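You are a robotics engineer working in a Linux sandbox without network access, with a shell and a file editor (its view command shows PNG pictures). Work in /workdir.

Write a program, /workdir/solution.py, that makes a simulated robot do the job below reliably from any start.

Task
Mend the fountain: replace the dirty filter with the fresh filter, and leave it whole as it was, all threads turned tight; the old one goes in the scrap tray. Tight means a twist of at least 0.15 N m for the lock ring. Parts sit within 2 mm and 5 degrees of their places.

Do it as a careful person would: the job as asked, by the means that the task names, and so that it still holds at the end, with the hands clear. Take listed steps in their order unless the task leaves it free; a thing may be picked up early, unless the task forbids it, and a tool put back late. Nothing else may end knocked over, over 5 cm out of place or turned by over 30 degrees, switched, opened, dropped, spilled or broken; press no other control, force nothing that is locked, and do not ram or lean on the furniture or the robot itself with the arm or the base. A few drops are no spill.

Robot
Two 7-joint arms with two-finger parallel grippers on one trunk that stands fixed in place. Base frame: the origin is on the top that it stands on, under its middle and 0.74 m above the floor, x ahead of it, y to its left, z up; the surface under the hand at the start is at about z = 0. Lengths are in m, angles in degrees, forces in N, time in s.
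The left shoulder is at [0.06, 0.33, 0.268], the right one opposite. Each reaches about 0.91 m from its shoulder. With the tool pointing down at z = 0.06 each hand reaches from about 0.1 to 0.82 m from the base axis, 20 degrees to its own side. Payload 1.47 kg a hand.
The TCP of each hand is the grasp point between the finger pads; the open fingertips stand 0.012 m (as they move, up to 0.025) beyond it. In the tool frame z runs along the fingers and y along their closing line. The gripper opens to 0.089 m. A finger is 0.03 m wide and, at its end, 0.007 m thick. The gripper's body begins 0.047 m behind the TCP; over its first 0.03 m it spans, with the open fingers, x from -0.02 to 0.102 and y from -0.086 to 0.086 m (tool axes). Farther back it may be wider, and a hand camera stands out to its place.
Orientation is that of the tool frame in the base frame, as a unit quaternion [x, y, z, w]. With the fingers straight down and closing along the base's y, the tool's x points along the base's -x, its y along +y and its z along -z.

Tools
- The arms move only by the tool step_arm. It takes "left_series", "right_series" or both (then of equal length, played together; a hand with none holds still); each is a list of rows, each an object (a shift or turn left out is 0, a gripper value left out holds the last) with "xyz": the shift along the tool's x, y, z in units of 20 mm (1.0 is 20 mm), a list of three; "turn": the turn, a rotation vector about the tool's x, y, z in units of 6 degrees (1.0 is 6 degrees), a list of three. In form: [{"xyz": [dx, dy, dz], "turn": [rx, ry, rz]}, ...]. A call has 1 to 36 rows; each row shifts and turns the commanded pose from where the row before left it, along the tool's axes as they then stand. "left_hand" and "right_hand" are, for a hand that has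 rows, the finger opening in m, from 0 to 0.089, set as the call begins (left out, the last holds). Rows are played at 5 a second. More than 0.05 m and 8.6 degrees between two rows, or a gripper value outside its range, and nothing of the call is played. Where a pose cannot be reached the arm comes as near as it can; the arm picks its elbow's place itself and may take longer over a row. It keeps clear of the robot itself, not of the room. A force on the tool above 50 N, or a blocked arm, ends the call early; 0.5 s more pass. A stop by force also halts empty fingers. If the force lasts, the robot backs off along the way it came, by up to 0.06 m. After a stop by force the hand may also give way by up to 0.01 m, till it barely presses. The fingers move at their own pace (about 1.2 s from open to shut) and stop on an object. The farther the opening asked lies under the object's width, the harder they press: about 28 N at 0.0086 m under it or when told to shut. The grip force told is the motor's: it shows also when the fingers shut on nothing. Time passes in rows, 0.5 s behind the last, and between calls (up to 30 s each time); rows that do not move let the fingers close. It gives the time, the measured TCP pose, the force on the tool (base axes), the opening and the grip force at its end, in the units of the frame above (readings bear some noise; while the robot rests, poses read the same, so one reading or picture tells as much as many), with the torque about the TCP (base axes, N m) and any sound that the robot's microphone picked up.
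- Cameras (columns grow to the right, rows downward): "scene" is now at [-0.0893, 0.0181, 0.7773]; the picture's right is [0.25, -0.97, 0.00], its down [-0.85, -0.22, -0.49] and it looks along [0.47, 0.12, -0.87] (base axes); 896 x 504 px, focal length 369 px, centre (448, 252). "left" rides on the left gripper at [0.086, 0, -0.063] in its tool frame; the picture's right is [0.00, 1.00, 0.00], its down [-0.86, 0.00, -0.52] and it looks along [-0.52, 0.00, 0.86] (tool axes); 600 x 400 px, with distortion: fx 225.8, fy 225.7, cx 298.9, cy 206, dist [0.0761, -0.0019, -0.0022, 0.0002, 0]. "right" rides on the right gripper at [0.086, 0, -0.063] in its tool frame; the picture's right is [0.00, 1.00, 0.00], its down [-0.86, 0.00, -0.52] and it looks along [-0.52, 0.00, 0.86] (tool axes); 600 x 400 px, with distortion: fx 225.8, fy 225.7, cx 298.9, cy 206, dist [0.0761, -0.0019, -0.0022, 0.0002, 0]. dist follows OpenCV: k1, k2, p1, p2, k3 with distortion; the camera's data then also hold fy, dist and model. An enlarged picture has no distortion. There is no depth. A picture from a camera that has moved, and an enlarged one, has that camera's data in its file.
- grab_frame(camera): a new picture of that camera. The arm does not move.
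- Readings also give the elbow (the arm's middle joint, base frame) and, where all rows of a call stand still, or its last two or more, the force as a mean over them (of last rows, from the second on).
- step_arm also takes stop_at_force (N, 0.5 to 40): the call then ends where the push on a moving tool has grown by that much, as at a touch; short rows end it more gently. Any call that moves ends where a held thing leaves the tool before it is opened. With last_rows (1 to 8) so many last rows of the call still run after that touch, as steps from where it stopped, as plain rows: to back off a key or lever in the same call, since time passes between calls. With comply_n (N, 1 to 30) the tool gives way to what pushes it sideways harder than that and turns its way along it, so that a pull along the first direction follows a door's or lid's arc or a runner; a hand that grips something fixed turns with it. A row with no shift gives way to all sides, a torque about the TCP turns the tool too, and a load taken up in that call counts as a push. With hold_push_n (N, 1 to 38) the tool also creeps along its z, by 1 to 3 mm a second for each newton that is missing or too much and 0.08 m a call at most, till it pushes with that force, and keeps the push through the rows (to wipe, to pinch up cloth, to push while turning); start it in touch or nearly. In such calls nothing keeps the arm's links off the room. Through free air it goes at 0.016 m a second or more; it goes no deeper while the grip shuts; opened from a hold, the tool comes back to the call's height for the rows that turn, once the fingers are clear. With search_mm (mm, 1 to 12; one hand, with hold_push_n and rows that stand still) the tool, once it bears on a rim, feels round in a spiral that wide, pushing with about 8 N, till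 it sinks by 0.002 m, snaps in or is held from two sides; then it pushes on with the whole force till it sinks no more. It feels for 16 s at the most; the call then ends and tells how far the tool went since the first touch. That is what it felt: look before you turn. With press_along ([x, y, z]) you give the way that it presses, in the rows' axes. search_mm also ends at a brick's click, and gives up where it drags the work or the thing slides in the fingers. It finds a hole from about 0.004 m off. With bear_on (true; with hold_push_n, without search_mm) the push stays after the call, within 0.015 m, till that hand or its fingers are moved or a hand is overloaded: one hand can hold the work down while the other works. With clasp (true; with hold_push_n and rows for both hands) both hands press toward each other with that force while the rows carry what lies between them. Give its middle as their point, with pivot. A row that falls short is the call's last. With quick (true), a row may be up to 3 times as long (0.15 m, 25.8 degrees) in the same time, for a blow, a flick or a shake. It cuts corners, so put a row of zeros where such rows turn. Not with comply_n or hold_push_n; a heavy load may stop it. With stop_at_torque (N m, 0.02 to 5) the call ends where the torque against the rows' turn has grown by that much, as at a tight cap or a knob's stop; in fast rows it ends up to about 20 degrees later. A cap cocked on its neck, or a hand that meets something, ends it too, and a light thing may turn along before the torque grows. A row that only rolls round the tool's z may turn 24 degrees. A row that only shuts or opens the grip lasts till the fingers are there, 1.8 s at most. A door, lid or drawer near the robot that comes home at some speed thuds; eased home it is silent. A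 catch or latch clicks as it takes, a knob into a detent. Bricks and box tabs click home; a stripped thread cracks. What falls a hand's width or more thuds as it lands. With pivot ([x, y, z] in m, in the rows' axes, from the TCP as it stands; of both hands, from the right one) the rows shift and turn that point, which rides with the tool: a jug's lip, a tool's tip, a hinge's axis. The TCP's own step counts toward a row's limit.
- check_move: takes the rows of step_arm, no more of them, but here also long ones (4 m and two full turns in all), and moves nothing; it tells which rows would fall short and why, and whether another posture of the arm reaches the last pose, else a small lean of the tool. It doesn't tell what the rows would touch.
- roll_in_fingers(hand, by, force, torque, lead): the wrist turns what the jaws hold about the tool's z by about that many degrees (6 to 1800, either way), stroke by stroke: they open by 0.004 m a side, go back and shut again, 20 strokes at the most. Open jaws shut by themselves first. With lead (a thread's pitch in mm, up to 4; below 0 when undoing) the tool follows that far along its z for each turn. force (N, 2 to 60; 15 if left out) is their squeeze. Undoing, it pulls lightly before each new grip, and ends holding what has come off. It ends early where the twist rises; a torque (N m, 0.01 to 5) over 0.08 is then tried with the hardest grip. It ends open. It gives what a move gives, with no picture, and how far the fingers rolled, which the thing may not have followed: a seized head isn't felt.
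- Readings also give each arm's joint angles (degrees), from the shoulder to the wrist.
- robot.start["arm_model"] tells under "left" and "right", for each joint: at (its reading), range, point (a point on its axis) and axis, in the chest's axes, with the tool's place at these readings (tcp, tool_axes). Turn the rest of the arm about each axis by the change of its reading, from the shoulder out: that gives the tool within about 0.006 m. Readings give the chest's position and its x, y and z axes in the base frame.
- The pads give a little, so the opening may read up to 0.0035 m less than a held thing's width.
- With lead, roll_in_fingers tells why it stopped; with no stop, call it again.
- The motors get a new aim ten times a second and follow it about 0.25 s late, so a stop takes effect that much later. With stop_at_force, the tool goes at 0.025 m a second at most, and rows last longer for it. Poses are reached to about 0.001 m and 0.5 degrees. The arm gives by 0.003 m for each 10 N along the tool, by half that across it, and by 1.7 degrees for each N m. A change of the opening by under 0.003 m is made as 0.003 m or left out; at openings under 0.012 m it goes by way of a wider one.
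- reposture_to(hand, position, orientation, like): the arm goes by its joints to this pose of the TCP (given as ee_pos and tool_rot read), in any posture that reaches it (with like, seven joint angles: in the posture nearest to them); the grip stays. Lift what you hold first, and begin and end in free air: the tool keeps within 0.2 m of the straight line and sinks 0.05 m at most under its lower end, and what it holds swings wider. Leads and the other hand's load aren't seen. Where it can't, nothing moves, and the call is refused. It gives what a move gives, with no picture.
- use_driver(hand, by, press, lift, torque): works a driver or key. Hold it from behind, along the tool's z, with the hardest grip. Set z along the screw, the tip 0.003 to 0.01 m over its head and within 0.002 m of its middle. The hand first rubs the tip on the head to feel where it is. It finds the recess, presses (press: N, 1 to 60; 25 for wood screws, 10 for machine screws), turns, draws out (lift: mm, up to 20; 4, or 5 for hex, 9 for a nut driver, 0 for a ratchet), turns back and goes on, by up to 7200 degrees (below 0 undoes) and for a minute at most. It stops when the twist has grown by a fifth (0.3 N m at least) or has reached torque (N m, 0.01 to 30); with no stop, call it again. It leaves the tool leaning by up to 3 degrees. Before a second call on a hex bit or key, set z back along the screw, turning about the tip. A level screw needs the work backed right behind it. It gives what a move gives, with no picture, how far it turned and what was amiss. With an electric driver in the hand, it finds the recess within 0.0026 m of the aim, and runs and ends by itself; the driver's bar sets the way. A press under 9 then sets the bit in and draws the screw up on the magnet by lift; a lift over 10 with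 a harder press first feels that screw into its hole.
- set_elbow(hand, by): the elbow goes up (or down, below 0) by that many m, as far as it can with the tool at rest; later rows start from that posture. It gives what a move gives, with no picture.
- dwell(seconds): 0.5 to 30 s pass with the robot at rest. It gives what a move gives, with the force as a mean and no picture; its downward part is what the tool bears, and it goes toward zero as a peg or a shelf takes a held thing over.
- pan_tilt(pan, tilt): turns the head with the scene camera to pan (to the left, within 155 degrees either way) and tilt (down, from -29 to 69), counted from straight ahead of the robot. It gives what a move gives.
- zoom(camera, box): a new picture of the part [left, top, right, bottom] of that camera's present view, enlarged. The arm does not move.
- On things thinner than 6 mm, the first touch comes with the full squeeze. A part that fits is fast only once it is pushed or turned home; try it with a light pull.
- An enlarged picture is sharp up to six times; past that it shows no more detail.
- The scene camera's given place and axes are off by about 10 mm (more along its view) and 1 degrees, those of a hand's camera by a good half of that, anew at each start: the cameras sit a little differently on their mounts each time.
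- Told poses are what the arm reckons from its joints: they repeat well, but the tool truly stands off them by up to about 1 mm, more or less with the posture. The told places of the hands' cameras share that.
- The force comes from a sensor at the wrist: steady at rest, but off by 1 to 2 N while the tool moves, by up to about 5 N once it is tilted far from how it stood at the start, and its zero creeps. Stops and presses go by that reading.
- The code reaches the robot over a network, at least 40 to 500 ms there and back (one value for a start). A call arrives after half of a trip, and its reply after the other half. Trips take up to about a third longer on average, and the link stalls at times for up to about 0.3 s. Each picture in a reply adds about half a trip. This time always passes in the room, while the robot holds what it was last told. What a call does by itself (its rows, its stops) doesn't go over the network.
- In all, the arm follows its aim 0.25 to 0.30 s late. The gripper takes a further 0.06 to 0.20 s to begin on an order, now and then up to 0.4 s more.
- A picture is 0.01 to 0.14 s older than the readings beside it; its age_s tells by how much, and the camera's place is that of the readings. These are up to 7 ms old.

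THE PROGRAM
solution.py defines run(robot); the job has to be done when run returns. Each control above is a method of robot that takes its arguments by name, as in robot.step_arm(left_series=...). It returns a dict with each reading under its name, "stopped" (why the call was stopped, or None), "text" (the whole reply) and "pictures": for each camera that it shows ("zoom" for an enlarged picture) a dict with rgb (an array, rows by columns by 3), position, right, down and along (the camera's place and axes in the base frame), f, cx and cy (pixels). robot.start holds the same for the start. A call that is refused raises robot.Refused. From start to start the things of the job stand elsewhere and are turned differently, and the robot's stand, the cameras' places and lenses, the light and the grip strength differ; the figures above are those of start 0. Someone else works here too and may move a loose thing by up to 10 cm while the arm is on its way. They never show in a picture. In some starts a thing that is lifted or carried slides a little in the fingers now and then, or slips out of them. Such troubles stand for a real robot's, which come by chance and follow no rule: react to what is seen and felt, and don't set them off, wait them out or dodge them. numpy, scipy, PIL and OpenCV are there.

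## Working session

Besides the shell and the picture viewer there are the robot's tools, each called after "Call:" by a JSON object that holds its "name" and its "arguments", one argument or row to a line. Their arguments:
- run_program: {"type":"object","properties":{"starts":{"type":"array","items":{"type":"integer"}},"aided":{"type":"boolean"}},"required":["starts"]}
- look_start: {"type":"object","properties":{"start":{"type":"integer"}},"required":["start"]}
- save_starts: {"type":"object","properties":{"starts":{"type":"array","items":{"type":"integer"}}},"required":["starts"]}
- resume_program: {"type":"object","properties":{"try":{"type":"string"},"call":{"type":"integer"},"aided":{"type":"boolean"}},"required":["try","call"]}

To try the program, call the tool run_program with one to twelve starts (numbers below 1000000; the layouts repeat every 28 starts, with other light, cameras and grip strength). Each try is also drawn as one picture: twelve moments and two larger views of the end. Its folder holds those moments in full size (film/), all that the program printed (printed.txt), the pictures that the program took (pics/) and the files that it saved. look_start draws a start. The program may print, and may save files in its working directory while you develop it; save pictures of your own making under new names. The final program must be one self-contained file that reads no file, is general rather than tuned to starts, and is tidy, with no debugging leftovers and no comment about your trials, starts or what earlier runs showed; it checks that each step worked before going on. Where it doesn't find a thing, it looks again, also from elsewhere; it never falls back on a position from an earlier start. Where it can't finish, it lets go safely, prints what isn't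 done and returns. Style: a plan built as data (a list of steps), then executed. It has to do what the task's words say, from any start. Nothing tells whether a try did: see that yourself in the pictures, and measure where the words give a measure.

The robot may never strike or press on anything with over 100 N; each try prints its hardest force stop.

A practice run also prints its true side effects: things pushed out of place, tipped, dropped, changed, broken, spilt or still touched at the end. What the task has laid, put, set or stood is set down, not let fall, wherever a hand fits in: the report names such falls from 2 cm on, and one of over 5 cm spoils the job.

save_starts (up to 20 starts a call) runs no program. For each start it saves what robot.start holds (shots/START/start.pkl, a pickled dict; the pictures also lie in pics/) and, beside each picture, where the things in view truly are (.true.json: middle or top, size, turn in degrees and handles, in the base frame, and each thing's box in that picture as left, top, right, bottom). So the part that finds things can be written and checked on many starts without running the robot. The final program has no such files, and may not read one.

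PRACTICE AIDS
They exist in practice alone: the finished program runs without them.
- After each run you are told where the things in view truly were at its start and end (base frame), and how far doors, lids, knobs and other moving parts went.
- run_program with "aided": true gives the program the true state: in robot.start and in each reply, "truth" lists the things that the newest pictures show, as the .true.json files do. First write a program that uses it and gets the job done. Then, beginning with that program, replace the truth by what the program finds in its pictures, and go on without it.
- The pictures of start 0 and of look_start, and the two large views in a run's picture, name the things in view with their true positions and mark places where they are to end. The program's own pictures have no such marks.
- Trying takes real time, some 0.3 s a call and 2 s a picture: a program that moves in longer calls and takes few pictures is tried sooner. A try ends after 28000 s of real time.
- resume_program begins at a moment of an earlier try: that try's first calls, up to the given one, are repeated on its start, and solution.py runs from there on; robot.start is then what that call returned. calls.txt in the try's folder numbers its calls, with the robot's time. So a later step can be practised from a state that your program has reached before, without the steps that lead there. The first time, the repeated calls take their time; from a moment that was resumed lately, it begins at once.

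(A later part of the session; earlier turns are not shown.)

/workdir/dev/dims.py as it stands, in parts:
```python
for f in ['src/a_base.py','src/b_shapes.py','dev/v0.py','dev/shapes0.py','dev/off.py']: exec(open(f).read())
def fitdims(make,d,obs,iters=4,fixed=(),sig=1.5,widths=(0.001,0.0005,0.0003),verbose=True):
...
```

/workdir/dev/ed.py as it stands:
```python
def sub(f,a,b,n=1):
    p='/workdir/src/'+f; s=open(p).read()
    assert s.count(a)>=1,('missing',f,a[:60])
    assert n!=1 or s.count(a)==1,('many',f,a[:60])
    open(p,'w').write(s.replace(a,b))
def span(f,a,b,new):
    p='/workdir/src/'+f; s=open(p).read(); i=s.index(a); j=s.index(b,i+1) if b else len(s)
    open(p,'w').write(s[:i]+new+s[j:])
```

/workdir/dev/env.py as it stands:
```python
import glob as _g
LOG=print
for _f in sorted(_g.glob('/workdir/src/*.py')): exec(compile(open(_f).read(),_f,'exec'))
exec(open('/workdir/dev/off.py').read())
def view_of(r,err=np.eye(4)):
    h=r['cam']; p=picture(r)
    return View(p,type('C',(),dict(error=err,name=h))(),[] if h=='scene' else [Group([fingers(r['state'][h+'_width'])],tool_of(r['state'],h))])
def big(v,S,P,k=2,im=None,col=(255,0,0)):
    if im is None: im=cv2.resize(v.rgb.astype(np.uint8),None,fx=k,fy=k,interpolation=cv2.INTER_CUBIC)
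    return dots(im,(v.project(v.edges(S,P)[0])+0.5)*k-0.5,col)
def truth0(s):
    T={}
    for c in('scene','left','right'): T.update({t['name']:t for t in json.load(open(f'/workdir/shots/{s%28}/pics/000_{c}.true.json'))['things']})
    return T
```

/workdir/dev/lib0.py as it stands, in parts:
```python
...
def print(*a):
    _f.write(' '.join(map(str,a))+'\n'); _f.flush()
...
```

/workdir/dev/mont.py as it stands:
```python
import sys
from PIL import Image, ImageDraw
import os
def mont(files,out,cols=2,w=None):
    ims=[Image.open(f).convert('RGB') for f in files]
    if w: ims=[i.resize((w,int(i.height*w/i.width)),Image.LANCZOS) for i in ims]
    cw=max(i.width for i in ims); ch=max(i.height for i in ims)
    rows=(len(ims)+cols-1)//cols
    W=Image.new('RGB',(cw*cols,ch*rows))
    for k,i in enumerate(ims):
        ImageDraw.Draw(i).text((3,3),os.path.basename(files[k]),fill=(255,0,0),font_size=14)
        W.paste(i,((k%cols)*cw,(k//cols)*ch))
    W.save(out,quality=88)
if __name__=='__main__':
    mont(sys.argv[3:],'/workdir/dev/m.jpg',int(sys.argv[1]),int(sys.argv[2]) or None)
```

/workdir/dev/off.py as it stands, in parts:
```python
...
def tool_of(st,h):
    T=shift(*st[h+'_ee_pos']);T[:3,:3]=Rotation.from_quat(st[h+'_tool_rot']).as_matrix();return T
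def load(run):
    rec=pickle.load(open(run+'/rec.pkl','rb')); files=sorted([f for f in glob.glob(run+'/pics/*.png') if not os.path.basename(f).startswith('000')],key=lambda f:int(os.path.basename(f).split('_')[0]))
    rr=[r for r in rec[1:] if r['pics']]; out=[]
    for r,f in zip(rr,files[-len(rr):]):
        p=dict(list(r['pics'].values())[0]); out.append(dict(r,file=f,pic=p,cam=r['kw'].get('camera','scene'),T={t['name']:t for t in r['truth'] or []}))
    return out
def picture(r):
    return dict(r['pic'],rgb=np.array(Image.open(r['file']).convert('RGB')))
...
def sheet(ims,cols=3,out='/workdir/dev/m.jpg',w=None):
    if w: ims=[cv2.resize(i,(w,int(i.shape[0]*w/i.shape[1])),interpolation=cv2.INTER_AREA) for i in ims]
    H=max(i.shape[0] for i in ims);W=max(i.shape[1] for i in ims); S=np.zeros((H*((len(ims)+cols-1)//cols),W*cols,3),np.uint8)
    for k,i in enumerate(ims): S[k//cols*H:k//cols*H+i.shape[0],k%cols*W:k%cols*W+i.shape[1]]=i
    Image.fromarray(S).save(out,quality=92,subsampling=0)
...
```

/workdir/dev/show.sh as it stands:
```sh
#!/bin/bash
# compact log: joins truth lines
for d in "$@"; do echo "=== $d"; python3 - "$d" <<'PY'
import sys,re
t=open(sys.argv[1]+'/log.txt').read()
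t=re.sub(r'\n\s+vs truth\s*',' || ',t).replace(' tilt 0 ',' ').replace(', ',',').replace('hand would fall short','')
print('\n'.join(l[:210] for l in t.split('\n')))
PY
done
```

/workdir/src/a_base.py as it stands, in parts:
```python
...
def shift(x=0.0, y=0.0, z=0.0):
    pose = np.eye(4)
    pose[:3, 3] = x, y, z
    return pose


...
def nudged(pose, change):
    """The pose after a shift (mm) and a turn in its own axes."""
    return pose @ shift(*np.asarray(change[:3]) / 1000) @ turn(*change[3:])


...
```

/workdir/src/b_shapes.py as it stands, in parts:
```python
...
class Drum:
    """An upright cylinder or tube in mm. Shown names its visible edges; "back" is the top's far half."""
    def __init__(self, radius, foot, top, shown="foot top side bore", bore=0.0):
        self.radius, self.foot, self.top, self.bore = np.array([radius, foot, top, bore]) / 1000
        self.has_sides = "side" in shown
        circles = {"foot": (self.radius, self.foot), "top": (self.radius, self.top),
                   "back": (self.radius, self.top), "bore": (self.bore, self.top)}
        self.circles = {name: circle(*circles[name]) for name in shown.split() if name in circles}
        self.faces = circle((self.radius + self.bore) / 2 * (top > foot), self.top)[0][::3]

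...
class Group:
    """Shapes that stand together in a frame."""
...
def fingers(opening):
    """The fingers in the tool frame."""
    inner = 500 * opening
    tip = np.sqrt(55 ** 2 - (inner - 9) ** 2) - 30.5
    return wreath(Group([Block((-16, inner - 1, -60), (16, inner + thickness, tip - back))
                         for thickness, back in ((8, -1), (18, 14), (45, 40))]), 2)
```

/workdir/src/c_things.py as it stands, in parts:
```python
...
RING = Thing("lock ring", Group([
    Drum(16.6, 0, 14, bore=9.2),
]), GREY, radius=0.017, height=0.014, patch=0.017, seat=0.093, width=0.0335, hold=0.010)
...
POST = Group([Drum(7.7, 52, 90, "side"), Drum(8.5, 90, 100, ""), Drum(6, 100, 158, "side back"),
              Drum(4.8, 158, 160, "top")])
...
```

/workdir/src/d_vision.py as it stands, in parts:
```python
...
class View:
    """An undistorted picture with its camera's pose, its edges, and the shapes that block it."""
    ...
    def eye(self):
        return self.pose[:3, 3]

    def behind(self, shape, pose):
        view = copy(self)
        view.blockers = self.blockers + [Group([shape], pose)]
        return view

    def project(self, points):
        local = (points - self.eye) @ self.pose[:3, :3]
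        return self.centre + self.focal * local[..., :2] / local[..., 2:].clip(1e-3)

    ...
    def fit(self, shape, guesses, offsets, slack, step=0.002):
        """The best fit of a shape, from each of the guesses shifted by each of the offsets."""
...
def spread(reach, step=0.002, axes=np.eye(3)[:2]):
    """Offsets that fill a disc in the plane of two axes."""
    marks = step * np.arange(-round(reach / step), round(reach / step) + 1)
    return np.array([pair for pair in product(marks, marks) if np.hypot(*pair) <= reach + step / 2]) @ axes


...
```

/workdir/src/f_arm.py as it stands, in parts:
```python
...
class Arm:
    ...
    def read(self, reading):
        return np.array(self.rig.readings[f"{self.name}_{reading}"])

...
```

```bash
cd /workdir && ls runs | tail -20 && ls runs/016_start3 && cat runs/016_start3/printed.txt | head -20 && head -30 runs/016_start3/calls.txt && dev/show.sh runs/016_start3 | cut -c1-170
```

```text
009_start0
010_start0
011_start0
011_start13
011_start26
012_start1
012_start10
012_start12
012_start20
012_start23
012_start27
012_start4
012_start7
013_start0
014_start0
015_start0
016_start0
016_start1
016_start2
016_start3
calls.txt
film
film.png
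log.txt
pics
printed.txt
rec.pkl
solution.py
1 0.2 s check_move
2 5.5 s step_arm
3 5.8 s check_move
4 13.8 s step_arm
5 14.9 s step_arm
6 15.1 s grab_frame
7 15.6 s zoom
8 16.6 s grab_frame
9 17.0 s check_move
10 20.6 s step_arm
11 20.8 s grab_frame
12 21.2 s check_move
13 24.7 s step_arm
14 24.9 s grab_frame
15 25.3 s check_move
16 31.3 s step_arm
17 31.5 s grab_frame
18 31.9 s check_move
19 35.5 s step_arm
20 35.7 s grab_frame
21 36.1 s check_move
22 39.7 s step_arm
23 39.9 s grab_frame
24 40.3 s check_move
25 46.3 s step_arm
26 46.5 s check_move
27 52.9 s step_arm
28 53.0 s zoom
29 53.6 s check_move
30 57.2 s step_arm
=== runs/016_start3
[0] t=0.0 survey the table
  sight scene 0.88 [0.1989,0.1713,-0.0013] 0.6
[17] t=46.3 calibrate the cameras
  sight left 0.78 [0.1898,0.1582,-0.0003] 0.9
  sight left 0.82 [0.1973,0.1647,-0.0031] 0.5
  sight left 0.82 [0.1969,0.1606,-0.0026] 0.1
  sight left 0.74 [0.1963,0.1607,-0.0005] 0.2
  sight right 0.76 [0.1981,0.1573,-0.0004] 0.5
  sight right 0.83 [0.196,0.1599,-0.0002] 0.4
  check right [0.1962,0.1601,0.2496] -140 4 right : row 3,4 (row 3: the arm would meet the other arm; short by 0.006 m and 6.0 degrees; no clear posture reaches the last 
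  check right [0.1962,0.1601,0.2496] -140 4 right : row 3,4 (row 3: the arm would meet the other arm; short by 0.006 m and 6.0 degrees; no clear posture reaches the last 
  sight right 0.83 [0.1964,0.1598,-0.0012] 0.1
  check right [0.1962,0.1601,0.2496] 20 6 right : row 2,3,4,5,6 (row 2: the arm would meet the other arm; short by 0.0 m and 27.0 degrees; another posture of the arm reac
  check right [0.1962,0.1601,0.2496] 20 6 right : row 2,3,4,5,6 (row 2: the arm would meet the other arm; short by 0.0 m and 27.0 degrees; another posture of the arm reac
  sight right 0.84 [0.1957,0.1597,-0.0008] 0.2
  calibrated [[3.7,2.3,-2.4,-0.3,0.3,0.4],[-5.8,1.0,-0.9,0.7,0.1,-0.1],[-0.1,-1.0,2.1,-0.4,-0.2,-0.5]] table -0.0011 || [0.2,-0.1,0.1] 0 [35]
[35] t=105.7 find the scrap tray
  find scrap tray 0.76 || [3.5,-1.1,-0.1] 0 [35]
[35] t=105.7 find the fresh filter
  find fresh filter 0.74 || [0.8,1.1,0.0] 6 [35]
[35] t=105.7 pull off the nozzle cap
  holds nozzle cap [('r',1.1,-140)] 43
  check right [0.1962,0.1597,0.1791] -140 6 right : row 4,5,6 (row 4: the arm would meet the other arm; short by 0.007 m and 13.0 degrees; no clear posture reaches the la
  check right [0.1962,0.1597,0.1791] -140 6 right : row 4,5,6 (row 4: the arm would meet the other arm; short by 0.007 m and 13.0 degrees; no clear posture reaches the la
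  fountain 0.8 || [0.4,-0.4,-0.2] 0 [37]
  on post nozzle cap 0.81 True [0.0,0.0,-0.1] 0.2 || [0.4,-0.4,-0.3]  [37]
  helper 1.36 130 [-0.5402,-0.4563,-0.7071] [19.4,-10.6,-20.5,146.2,24.1,81.2,-61.5]
  fountain 0.76 || [0.3,-0.3,-0.2] 0 [42]
  on post nozzle cap 0.86 True [0.0,0.1,-0.0] 0.2 || [0.3,-0.3,-0.2]  [42]
  seized 0.0237 [-0.2,-0.3,-0.2] [0.2,0.2,0.1]
  load right nozzle cap (0.79,0.6) [0.1,-0.3,-0.7] [0.1,-1.0,0.0] || [0.7,0.2,0.3]  [52]
  set down True [0.3,0.0,0.5] [0.3,0.01,-0.0011]
  measure nozzle cap 0.9 True || [-0.3,-0.3,-0.0]  [57]
[57] t=169.3 take off the petal ring
  holds petal ring [('r',1.8,-140)] 43
  fountain 0.79 || [0.3,0.4,0.1] 0 [59]
  on post petal ring 0.73 True [0.0,-0.2,-0.2] 0.2 || [0.4,0.1,-0.1] 0 [59]
  seized 0.0259 [0.2,-0.2,0.4] [0.2,-0.2,0.2]
  load right petal ring (0.71,0.72) [-0.0,-0.1,0.0] [-0.0,0.1,-0.2] || [-0.5,-0.1,-0.2] 0 [65]
  set down True [0.0,0.1,0.5] [0.33,-0.2,-0.0011]
  measure petal ring 0.86 True || [-0.3,0.2,-0.4] 0 [70]
[70] t=198.3 take off the flower stem
  holds flower stem [('l',2.7,130)] 43
  fountain 0.74 || [0.5,0.9,-0.0] 0 [73]
  on post flower stem 0.71 True [0.3,-0.3,-1.5] 0.9 || [0.6,0.8,-1.6] 0 [73]
  seized 0.0211 [0.0,0.5,-0.2] [0.1,-0.1,0.1]
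  load left flower stem (0.71,0.61) [0.7,-0.6,0.1] [0.3,0.4,-0.2] || [-0.6,0.8,0.2] 0 [79]
  set down True [0.0,-1.0,0.1] [0.48,0.46,-0.0011]
  measure flower stem 0.79 True || [-0.5,0.4,0.5] 0 [84]
[84] t=237.4 unscrew the lock ring
  holds lock ring [('r',2.4,-140)] 43
  fountain 0.85 || [0.1,0.6,0.2] 0 [88]
  on post lock ring 0.62 True [-0.0,0.1,-0.4] 0.1 || [0.1,0.7,-0.2]  [88]
  seized 0.0326 [-0.1,-0.7,-0.6] [0.5,-1.5,0.4]
  load right lock ring (0.43,0.14) [-5.7,0.7,3.3] [0.3,-2.0,0.0] || [3.7,-1.9,-4.0]  tilt 1 [97]
  set down True [0.0,-0.0,-2.9] [0.33,-0.08,-0.0011]
  measure lock ring 0.62 True || [0.5,0.1,0.1]  [102]
[102] t=369.0 take off the drinking dish
  holds drinking dish [('l',2.0,130)] 32
  fountain 0.8 || [0.2,1.0,0.5] 0 [106]
  on post drinking dish 0.84 True [-0.1,0.0,0.2] 0.0 || [0.2,0.9,0.2] 0 [106]
  seized 0.0387 [-0.7,-0.1,-0.3] [-1.1,0.4,-1.0]
  load left drinking dish (0.76,0.69) [-0.1,0.1,0.1] [0.1,0.4,0.2] || [-0.2,0.5,0.2] 0 [114]
  set down True [-0.2,-0.1,1.4] [0.18,0.58,-0.0011]
  measure drinking dish 0.92 True || [-0.5,-0.1,-0.3] 0 [119]
[119] t=419.0 put the dirty filter in the scrap tray
  holds dirty filter [('l',0.4,130)] 32
  fountain 0.77 || [0.1,1.2,-0.2] 0 [121]
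  on post dirty filter 0.81 True [0.0,-0.1,0.6] 0.1 || [0.3,1.1,0.4] 0 [121]
  seized 0.0326 [0.8,-0.3,0.5] [-0.9,-0.4,0.3]
  load left dirty filter (0.59,0.34) [1.5,-0.5,0.9] [-0.3,0.6,0.0] || [-1.0,0.3,0.2] 0 [129]
  set down True [0.6,0.4,1.3] [0.3065,0.3669,0.0029]
  measure dirty filter 0.79 True || [-1.0,-0.2,0.3] 0 [134]
[134] t=458.9 put in the fresh filter
  holds fresh filter [('l',0.8,115)] 34
  measure fresh filter 0.71 True || [-0.4,0.6,0.7] 0 [137]
  seized 0.0336 [-0.2,-0.8,0.8] [-1.1,0.3,-0.8]
  load left fresh filter (0.63,0.52) [0.4,0.8,0.1] [0.5,1.1,1.7] || [-0.6,0.7,-0.5] 0 [143]
  fountain 0.66 || [0.0,0.8,-0.5] -4 [143]
  lowered True [0.3,-0.1,0.1] [-1.1,0.4,-0.8]
  fountain 0.73 || [0.6,0.7,-0.0] -5 [148]
  on post fresh filter 0.71 True [0.2,-0.1,0.5] 0.5 || [-0.0,0.5,0.5] 0 [148]
[148] t=499.1 put back the drinking dish
  holds drinking dish [('l',0.5,-150)] 13
  measure drinking dish 0.91 True || [-0.6,-0.3,-0.3] 0 [150]
  seized 0.0384 [0.2,-0.1,-0.2] [-1.0,0.6,3.7]
  load left drinking dish (0.72,0.69) [-0.2,-0.0,-0.1] [-0.0,0.6,-0.1] || [-0.5,0.6,-0.4] 0 [156]
  lowered True [0.2,-0.1,0.1] [-1.5,0.7,-0.2]
  fountain 0.76 || [0.9,0.3,0.4] -5 [161]
  on post drinking dish 0.84 True [0.1,0.1,0.1] 0.0 || [-0.1,0.3,-0.0] 0 [161]
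[161] t=540.9 put back the lock ring
  holds lock ring [('r',1.1,-30)] 36
  measure lock ring 0.62 True || [0.3,0.1,0.1]  [165]
  seized 0.0326 [-0.2,0.6,0.8] [-0.5,0.1,0.1]
  load right lock ring (0.61,0.54) [0.1,0.0,0.1] [0.1,-0.1,0.0] || [-0.4,-0.1,0.1]  [171]
  fountain 0.84 || [0.9,0.1,0.2] -5 [171]
  lowered True [-0.6,0.1,5.8] [-0.7,0.6,0.2]
  fountain 0.8 || [0.9,0.1,0.0] -5 [177]
  on post lock ring 0.59 True [-0.3,0.0,5.7] 0.5 || [0.3,0.5,-0.3]  [177]
[177] t=583.5 tighten the lock ring
  holds lock ring [('r',0.6,-130)] 43
  fountain 0.8 || [1.3,-0.0,-0.1] -5 [179]
  on post lock ring 0.59 True [-0.3,0.0,5.7] 0.4 || [0.7,0.4,-0.4]  [179]
  seized 0.0326 [-0.2,0.6,0.2] [-1.5,1.2,-0.1]
  rolled None 720.0 [-0.5,0.4,2.3]
  rolled the twist at the wrist rose to the torque asked for 361.0 [-0.5,0.0,0.7]
  fountain 0.83 || [0.9,-0.6,-0.2] -4 [189]
  on post lock ring 0.57 True [-0.2,0.0,-1.0] 0.5 || [0.3,-0.3,-1.3]  [189]
[189] t=690.3 put back the flower stem
  holds flower stem [('l',0.9,-119)] 14
  measure flower stem 0.79 True || [-0.8,0.5,0.4] 0 [193]
  seized 0.0211 [-0.2,-0.2,0.3] [0.3,0.0,-0.2]
  load left flower stem (0.58,0.57) [-0.1,-0.1,-0.0] [0.0,0.1,-0.1] || [-0.8,0.2,-0.0] 0 [200]
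  fountain 0.81 || [1.1,0.3,0.2] -4 [200]
  lowered True [-0.3,-0.3,-0.4] [0.2,0.2,0.3]
  fountain 0.8 || [1.0,0.1,0.4] -4 [205]
  on post flower stem 0.73 True [0.1,-0.2,-0.9] 1.2 || [-0.1,0.2,-0.5] -1 [205]
[205] t=738.1 put back the petal ring
  holds petal ring [('l',0.8,90)] 44
  measure petal ring 0.88 True || [-0.3,0.6,0.1] 0 [207]
  seized 0.0253 [0.1,0.3,-0.4] [0.4,0.0,-0.1]
  load left petal ring (0.72,0.4) [-0.0,-0.2,-1.5] [-0.2,-0.3,-2.6] || [0.1,0.8,-1.5] 0 [215]
  fountain 0.8 || [1.7,0.2,0.3] -4 [215]
  lowered True [0.3,-0.1,20.6] [0.1,0.4,0.4]
  lowered True [-1.0,0.7,-1.3] [0.4,0.2,0.1]
  fountain 0.8 || [1.8,0.2,0.2] -4 [222]
  on post petal ring 0.73 True [-0.3,0.1,-0.4] 0.4 || [0.3,0.3,-0.2] 0 [222]
[222] t=774.7 put back the nozzle cap
  holds nozzle cap [('l',0.4,120)] 38
  measure nozzle cap 0.88 True || [-0.5,0.4,0.1]  [224]
  seized 0.024 [-0.0,0.2,-0.2] [0.5,-0.2,0.7]
  load left nozzle cap (0.72,0.73) [-0.1,-0.0,-0.1] [-0.0,0.1,-0.0] || [-0.0,0.2,-0.7]  [230]
  fountain 0.79 || [1.6,0.3,0.3] -4 [230]
  lowered True [-0.4,-0.1,0.7] [0.0,0.6,0.2]
  fountain 0.84 || [1.4,0.3,0.3] -4 [235]
  on post nozzle cap 0.85 True [-0.0,0.0,1.4] 0.2 || [0.2,0.4,-0.3]  [235]
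[235] t=799.6 press the nozzle cap home
  holds nozzle cap [('l',0.5,125)] 43
  fountain 0.83 || [1.3,0.2,0.5] -4 [237]
  on post nozzle cap 0.8 True [-0.1,0.0,0.9] 0.3 || [-0.0,0.4,-0.6]  [237]
  pressed 20 popsnap [0.7,-1.3,-1.1] [-0.3,1.1,1.5]
  fountain 0.84 || [1.3,0.1,0.6] -4 [244]
  on post nozzle cap 0.87 True [-0.1,-0.1,0.3] 0.3 || [0.9,0.2,0.9]  [244]
[244] t=812.6 take the hands clear
real 826 cpu 22
```

View /workdir/start0/pics/000_scene.png

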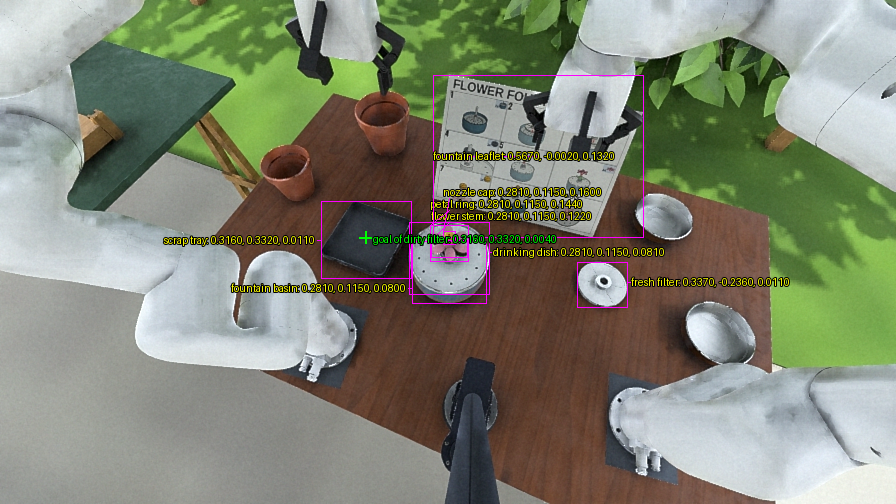

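```bash
cd /workdir && cat dev/off.py && cat > dev/lay.py <<'E'
exec(open('/workdir/dev/env.py').read())
for s in range(28):
    T=truth0(s); o=[f'{s:2d}']
    for n in ('fountain basin','fresh filter','scrap tray','fountain leaflet'):
        if n in T:
            c=np.array(T[n]['centre']); o.append(f"{n.split()[1][:4]} ({c[0]:.2f},{c[1]:+.2f}) L{np.hypot(c[0]-.06,c[1]-.33):.2f} R{np.hypot(c[0]-.06,c[1]+.33):.2f}")
        else: o.append(n.split()[1][:4]+' -'+' '*24)
    print(' | '.join(o))
E
python3 dev/lay.py; nproc; tail -c 1500 runs/016_start3/calls.txt | tail -5
```

```text
import sys,pickle,glob,json,os
from PIL import Image
np.set_printoptions(precision=2,suppress=True,linewidth=170)
MOUNT=np.eye(4); MOUNT[:3]=np.transpose([[0,1,0],[-0.8563,0,-0.5165],[-0.5165,0,0.8563],[0.086,0,-0.063]])
def tool_of(st,h):
    T=shift(*st[h+'_ee_pos']);T[:3,:3]=Rotation.from_quat(st[h+'_tool_rot']).as_matrix();return T
def load(run):
    rec=pickle.load(open(run+'/rec.pkl','rb')); files=sorted([f for f in glob.glob(run+'/pics/*.png') if not os.path.basename(f).startswith('000')],key=lambda f:int(os.path.basename(f).split('_')[0]))
    rr=[r for r in rec[1:] if r['pics']]; out=[]
    for r,f in zip(rr,files[-len(rr):]):
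        p=dict(list(r['pics'].values())[0]); out.append(dict(r,file=f,pic=p,cam=r['kw'].get('camera','scene'),T={t['name']:t for t in r['truth'] or []}))
    return out
def picture(r):
    return dict(r['pic'],rgb=np.array(Image.open(r['file']).convert('RGB')))
def picfile(f):
    return dict(json.load(open(f[:-4]+'.json')),rgb=np.array(Image.open(f).convert('RGB')))
def sheet(ims,cols=3,out='/workdir/dev/m.jpg',w=None):
    if w: ims=[cv2.resize(i,(w,int(i.shape[0]*w/i.shape[1])),interpolation=cv2.INTER_AREA) for i in ims]
    H=max(i.shape[0] for i in ims);W=max(i.shape[1] for i in ims); S=np.zeros((H*((len(ims)+cols-1)//cols),W*cols,3),np.uint8)
    for k,i in enumerate(ims): S[k//cols*H:k//cols*H+i.shape[0],k%cols*W:k%cols*W+i.shape[1]]=i
    Image.fromarray(S).save(out,quality=92,subsampling=0)
def dots(im,px,col=(255,0,0)):
    for u,v in px: cv2.circle(im,(int(round(u)),int(round(v))),1,col,-1)
    return im

def big(v,S,P,k=2,blockers=()):
    im=cv2.resize(v.rgb,None,fx=k,fy=k,interpolation=cv2.INTER_CUBIC)
    return dots(im,(v.project(visible_edges(v,S,P,blockers)[0])+0.5)*k-0.5)
 0 | basi (0.28,+0.12) L0.31 R0.50 | filt (0.34,-0.24) L0.63 R0.29 | tray (0.32,+0.33) L0.26 R0.71 | leaf (0.57,-0.00) L0.61 R0.60
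 1 | basi (0.23,+0.12) L0.27 R0.48 | filt (0.21,-0.15) L0.51 R0.23 | tray (0.21,+0.41) L0.17 R0.76 | leaf (0.54,+0.14) L0.52 R0.67
 2 | basi (0.20,+0.04) L0.32 R0.39 | filt (0.25,-0.32) L0.67 R0.19 | tray (0.35,+0.25) L0.30 R0.65 | leaf (0.52,-0.10) L0.63 R0.51
 3 | basi (0.20,+0.16) L0.22 R0.51 | filt (0.20,-0.08) L0.44 R0.28 | tray (0.30,+0.37) L0.25 R0.74 | leaf -                        
 4 | basi (0.27,-0.17) L0.54 R0.26 | filt (0.24,-0.28) L0.64 R0.19 | tray -                         | leaf (0.50,+0.15) L0.47 R0.65
 5 | basi (0.25,+0.19) L0.23 R0.56 | filt (0.20,-0.15) L0.50 R0.23 | tray (0.36,+0.41) L0.31 R0.80 | leaf (0.53,+0.15) L0.51 R0.68
 6 | basi (0.20,+0.15) L0.23 R0.50 | filt (0.24,-0.18) L0.55 R0.23 | tray (0.31,+0.37) L0.25 R0.74 | leaf (0.60,+0.10) L0.59 R0.69
 7 | basi (0.23,+0.16) L0.24 R0.51 | filt (0.20,-0.05) L0.40 R0.31 | tray (0.26,+0.55) L0.30 R0.90 | leaf (0.52,+0.20) L0.48 R0.71
 8 | basi (0.23,+0.08) L0.30 R0.44 | filt (0.18,-0.13) L0.48 R0.23 | tray (0.34,+0.32) L0.29 R0.71 | leaf (0.55,+0.06) L0.56 R0.62
 9 | basi (0.17,+0.14) L0.22 R0.48 | filt (0.31,-0.05) L0.45 R0.38 | tray (0.20,+0.39) L0.16 R0.73 | leaf (0.49,+0.15) L0.47 R0.65
10 | basi (0.16,-0.60) L0.93 R0.29 | filt (0.14,-0.66) L0.99 R0.34 | tray -                         | leaf (0.26,-0.18) L0.54 R0.25
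11 | basi (0.26,+0.15) L0.27 R0.52 | filt (0.21,-0.19) L0.54 R0.21 | tray (0.22,+0.37) L0.16 R0.72 | leaf (0.52,+0.05) L0.54 R0.59
12 | basi (0.20,-0.14) L0.49 R0.24 | filt (0.26,-0.27) L0.63 R0.20 | tray -                         | leaf (0.57,+0.10) L0.56 R0.67
13 | basi (0.25,-0.28) L0.64 R0.20 | filt (0.22,-0.34) L0.68 R0.16 | tray -                         | leaf (0.56,-0.09) L0.66 R0.56
14 | basi (0.20,+0.17) L0.21 R0.51 | filt (0.28,-0.14) L0.52 R0.29 | tray (0.24,+0.43) L0.21 R0.78 | leaf (0.52,+0.23) L0.47 R0.72
15 | basi (0.28,+0.12) L0.30 R0.50 | filt (0.29,-0.19) L0.57 R0.27 | tray (0.33,+0.37) L0.27 R0.75 | leaf (0.55,+0.03) L0.58 R0.61
16 | basi (0.31,+0.20) L0.28 R0.59 | filt (0.12,-0.14) L0.47 R0.20 | tray (0.31,+0.43) L0.26 R0.80 | leaf (0.54,+0.15) L0.52 R0.68
17 | basi (0.19,+0.13) L0.24 R0.47 | filt (0.23,-0.12) L0.48 R0.27 | tray (0.27,+0.36) L0.22 R0.72 | leaf (0.55,+0.09) L0.55 R0.65
18 | basi (0.20,+0.09) L0.28 R0.44 | filt (0.26,-0.12) L0.49 R0.29 | tray (0.27,+0.40) L0.22 R0.76 | leaf (0.58,+0.07) L0.58 R0.65
19 | basi (0.23,+0.08) L0.30 R0.44 | filt (0.18,-0.22) L0.57 R0.16 | tray (0.24,+0.34) L0.18 R0.69 | leaf (0.52,-0.04) L0.59 R0.54
20 | basi (0.25,+0.26) L0.20 R0.62 | filt (0.23,-0.06) L0.42 R0.32 | tray (0.20,+0.51) L0.23 R0.85 | leaf (0.49,+0.20) L0.45 R0.68
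21 | basi (0.28,-0.20) L0.57 R0.25 | filt (0.25,-0.32) L0.67 R0.19 | tray -                         | leaf (0.57,-0.04) L0.63 R0.59
22 | basi (0.20,+0.07) L0.30 R0.43 | filt (0.20,-0.27) L0.61 R0.15 | tray (0.27,+0.34) L0.21 R0.70 | leaf (0.56,+0.08) L0.56 R0.65
23 | basi (0.32,+0.25) L0.27 R0.63 | filt (0.38,+0.04) L0.43 R0.49 | tray (0.27,+0.51) L0.27 R0.86 | leaf (0.60,+0.21) L0.55 R0.77
24 | basi (0.23,+0.23) L0.19 R0.58 | filt (0.14,-0.06) L0.40 R0.28 | tray (0.37,+0.45) L0.33 R0.84 | leaf -                        
25 | basi (0.20,+0.08) L0.29 R0.44 | filt (0.26,-0.19) L0.56 R0.24 | tray (0.33,+0.35) L0.27 R0.74 | leaf (0.59,+0.07) L0.59 R0.66
26 | basi (0.08,+0.17) L0.16 R0.50 | filt (0.16,-0.09) L0.43 R0.26 | tray (0.30,+0.38) L0.24 R0.75 | leaf -                        
27 | basi (0.29,-0.20) L0.58 R0.26 | filt (0.33,-0.37) L0.75 R0.27 | tray (0.22,+0.20) L0.21 R0.55 | leaf (0.53,-0.03) L0.59 R0.56
2
298 810.6 s step_arm
299 812.6 s step_arm
300 812.8 s zoom
301 813.3 s check_move
302 818.9 s step_arm
```

```bash
cd /workdir && python3 dev/mont.py 2 900 shots/4/pics/000_scene.png shots/21/pics/000_scene.png shots/10/pics/000_scene.png shots/13/pics/000_scene.png
```

```text
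(no output)
```

View /workdir/dev/m.jpg

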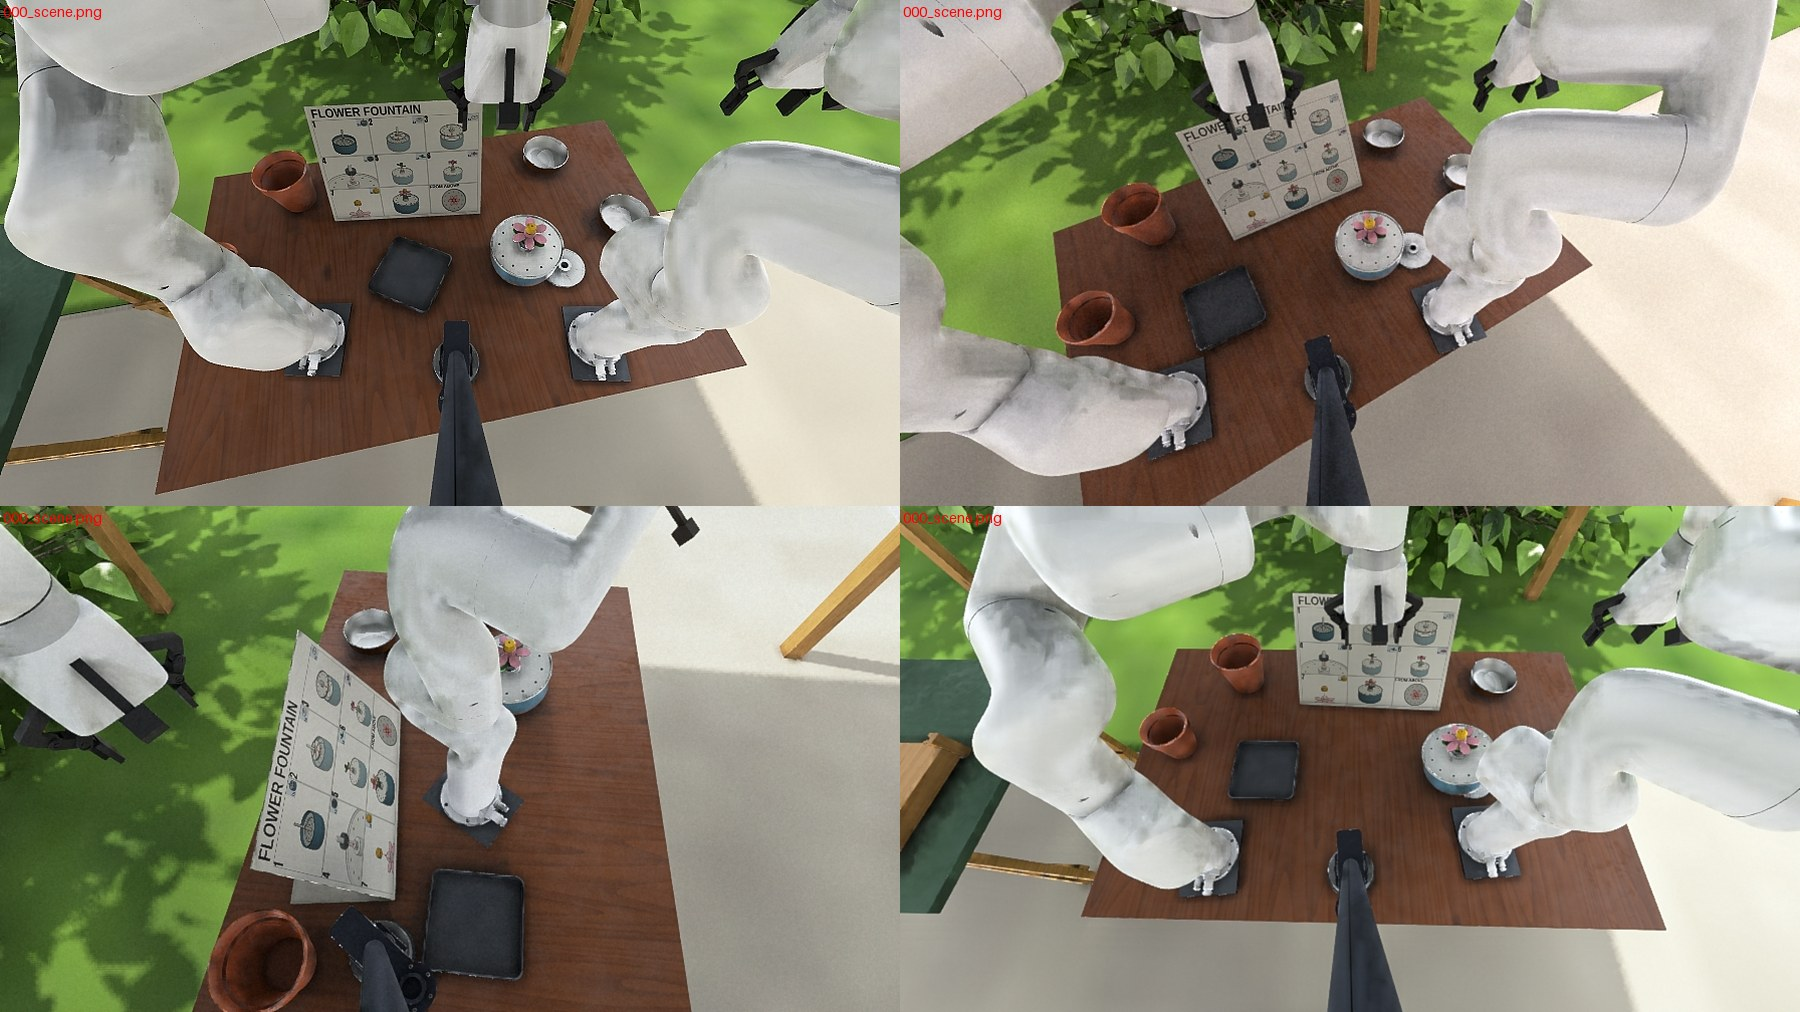

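```bash
cd /workdir && cat > dev/u1.py <<'E'
exec(open('/workdir/dev/env.py').read())
R=load('/workdir/runs/016_start3')
ims=[picture(r)['rgb'] for r in R if r['n'] in (88,97,129,143,171,215)]
sheet(ims,3)
print([(r['n'],r['cam']) for r in R])
E
python3 dev/u1.py
```

```text
[(4, 'scene'), (5, 'scene'), (6, 'left'), (8, 'left'), (10, 'left'), (12, 'right'), (14, 'right'), (16, 'right'), (19, 'left'), (21, 'left'), (23, 'left'), (25, 'left'), (29, 'right'), (31, 'right'), (33, 'right'), (35, 'right'), (37, 'right'), (42, 'right'), (52, 'right'), (57, 'right'), (59, 'right'), (65, 'right'), (70, 'right'), (73, 'left'), (79, 'left'), (84, 'left'), (88, 'right'), (97, 'right'), (102, 'right'), (106, 'left'), (114, 'left'), (119, 'left'), (121, 'left'), (129, 'left'), (134, 'left'), (137, 'left'), (143, 'left'), (148, 'left'), (150, 'left'), (156, 'left'), (161, 'left'), (165, 'right'), (171, 'right'), (177, 'right'), (179, 'right'), (189, 'right'), (193, 'left'), (200, 'left'), (205, 'left'), (207, 'left'), (215, 'left'), (222, 'left'), (224, 'left'), (230, 'left'), (235, 'left'), (237, 'left'), (244, 'left')]
```

View /workdir/dev/m.jpg

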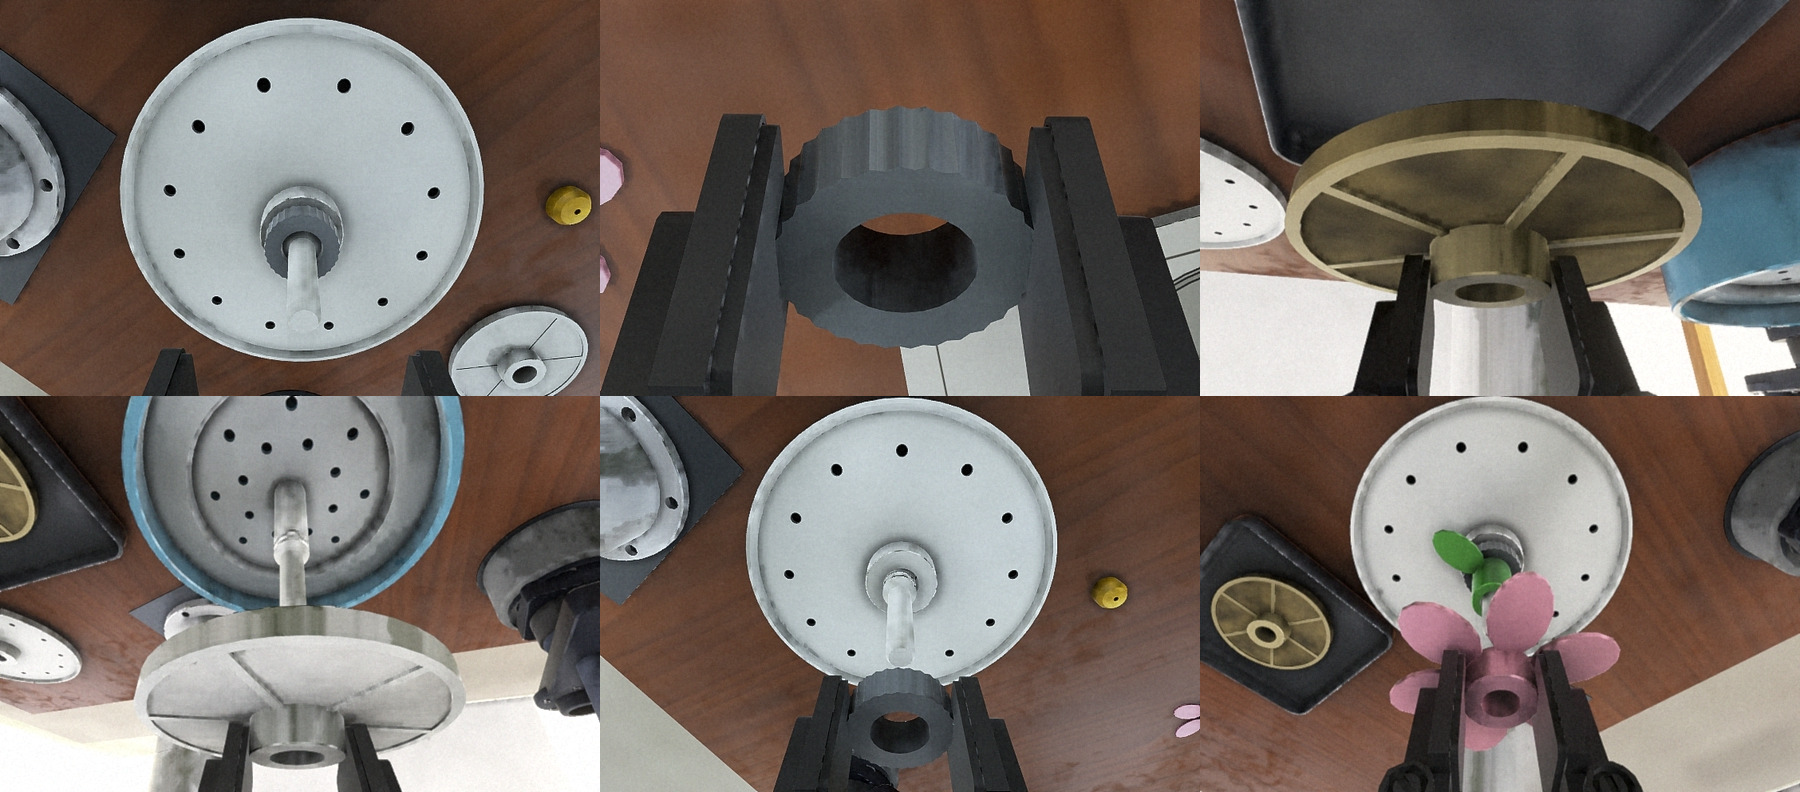

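```bash
cd /workdir && cp -r src dev/src_v1 && cat > dev/e1.py <<'E'
exec(open('/workdir/dev/ed.py').read())
sub('b_shapes.py','''"back": (self.radius, self.top), "bore": (self.bore, self.top)}''','''"back": (self.radius, self.top), "bore": (self.bore, self.top), "exit": (self.bore, self.foot)}''')
sub('c_things.py','Drum(16.6, 0, 14, bore=9.2)','Drum(16.6, 0, 14, "foot top side bore exit", bore=9.2)')
E
python3 dev/e1.py; cat > dev/u2.py <<'E'
exec(open('/workdir/dev/env.py').read())
R=load('/workdir/runs/016_start3')
err=dict(zip(('scene','left','right'),[nudged(np.eye(4),c) for c in [[3.7,2.3,-2.4,-0.3,0.3,0.4],[-5.8,1.0,-0.9,0.7,0.1,-0.1],[-0.1,-1.0,2.1,-0.4,-0.2,-0.5]]]))
ims=[]
for r in R:
    if r['n'] in (88,97,102,165,171,189):
        p=picture(r); k=0.4 if r['n']==97 else 0.6 if r['n'] in (102,165) else 1
        p=dict(p,rgb=cv2.resize(p['rgb'],None,fx=k,fy=k,interpolation=cv2.INTER_AREA),f=p['f']*k,cx=(p['cx']+.5)*k-.5,cy=(p['cy']+.5)*k-.5)
        h=r['cam']; v=View(p,type('C',(),dict(error=err[h],name=h))(),[Group([fingers(r['state'][h+'_width'])],tool_of(r['state'],h))])
        g=shift(*np.array(r['T']['lock ring']['centre'])-(0,0,.007))
        if r['n'] in (88,189): v=v.behind(POST,g@shift(z=-.093))
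        out=[]
        for rad,bore in ((16.6,9.2),(16.6,9.0),(16.6,8.7),(16.4,9.0),(16.8,9.0)):
            S=Group([Drum(rad,0,14,"foot top side bore exit",bore=bore)])
            q,P=v.fit(S,[g],spread(.004),(2,2,2,4,4,4)); out.append((round(q,2),((P-g)[:3,3]*1000).round(1).tolist()))
        print(r['n'],*out)
        im=big(v,S,P,k=4); c=((v.project(P[:3,3]))*4).astype(int); ims.append(im[max(0,c[1]-250):c[1]+350,max(0,c[0]-300):c[0]+300])
sheet(ims,3)
E
python3 dev/u2.py
```

```text
88 (0.62, [-0.1, 1.0, 0.0]) (0.63, [-0.0, 1.0, 0.1]) (0.63, [0.1, 1.1, 0.1]) (0.6, [-0.1, 1.1, 0.4]) (0.6, [0.2, 1.1, -0.2])
97 (0.6, [0.4, -0.0, -0.9]) (0.59, [0.3, 0.0, -0.8]) (0.56, [0.2, 0.1, -0.6]) (0.6, [0.2, 0.0, -0.7]) (0.6, [0.3, 0.0, -0.9])
102 (0.72, [0.6, -0.0, 0.1]) (0.73, [0.6, -0.0, 0.3]) (0.75, [0.6, -0.1, 0.4]) (0.72, [0.4, 0.1, 0.8]) (0.72, [0.8, -0.2, -0.3])
165 (0.73, [0.4, -0.1, 0.0]) (0.75, [0.4, -0.1, 0.2]) (0.72, [0.5, -0.1, 0.3]) (0.75, [0.2, 0.0, 0.7]) (0.76, [0.7, -0.2, -0.4])
171 (0.55, [-0.5, -0.6, -0.5]) (0.56, [-0.5, -0.5, -0.3]) (0.52, [-0.4, -0.4, -0.0]) (0.55, [-0.4, -0.5, -0.2]) (0.53, [-0.5, -0.5, -0.4])
189 (0.56, [-0.4, 0.3, -0.2]) (0.57, [-0.5, 0.5, -0.2]) (0.59, [-0.5, 0.7, -0.2]) (0.66, [0.1, -0.2, -0.2]) (0.6, [-0.6, 0.7, -0.3])
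```

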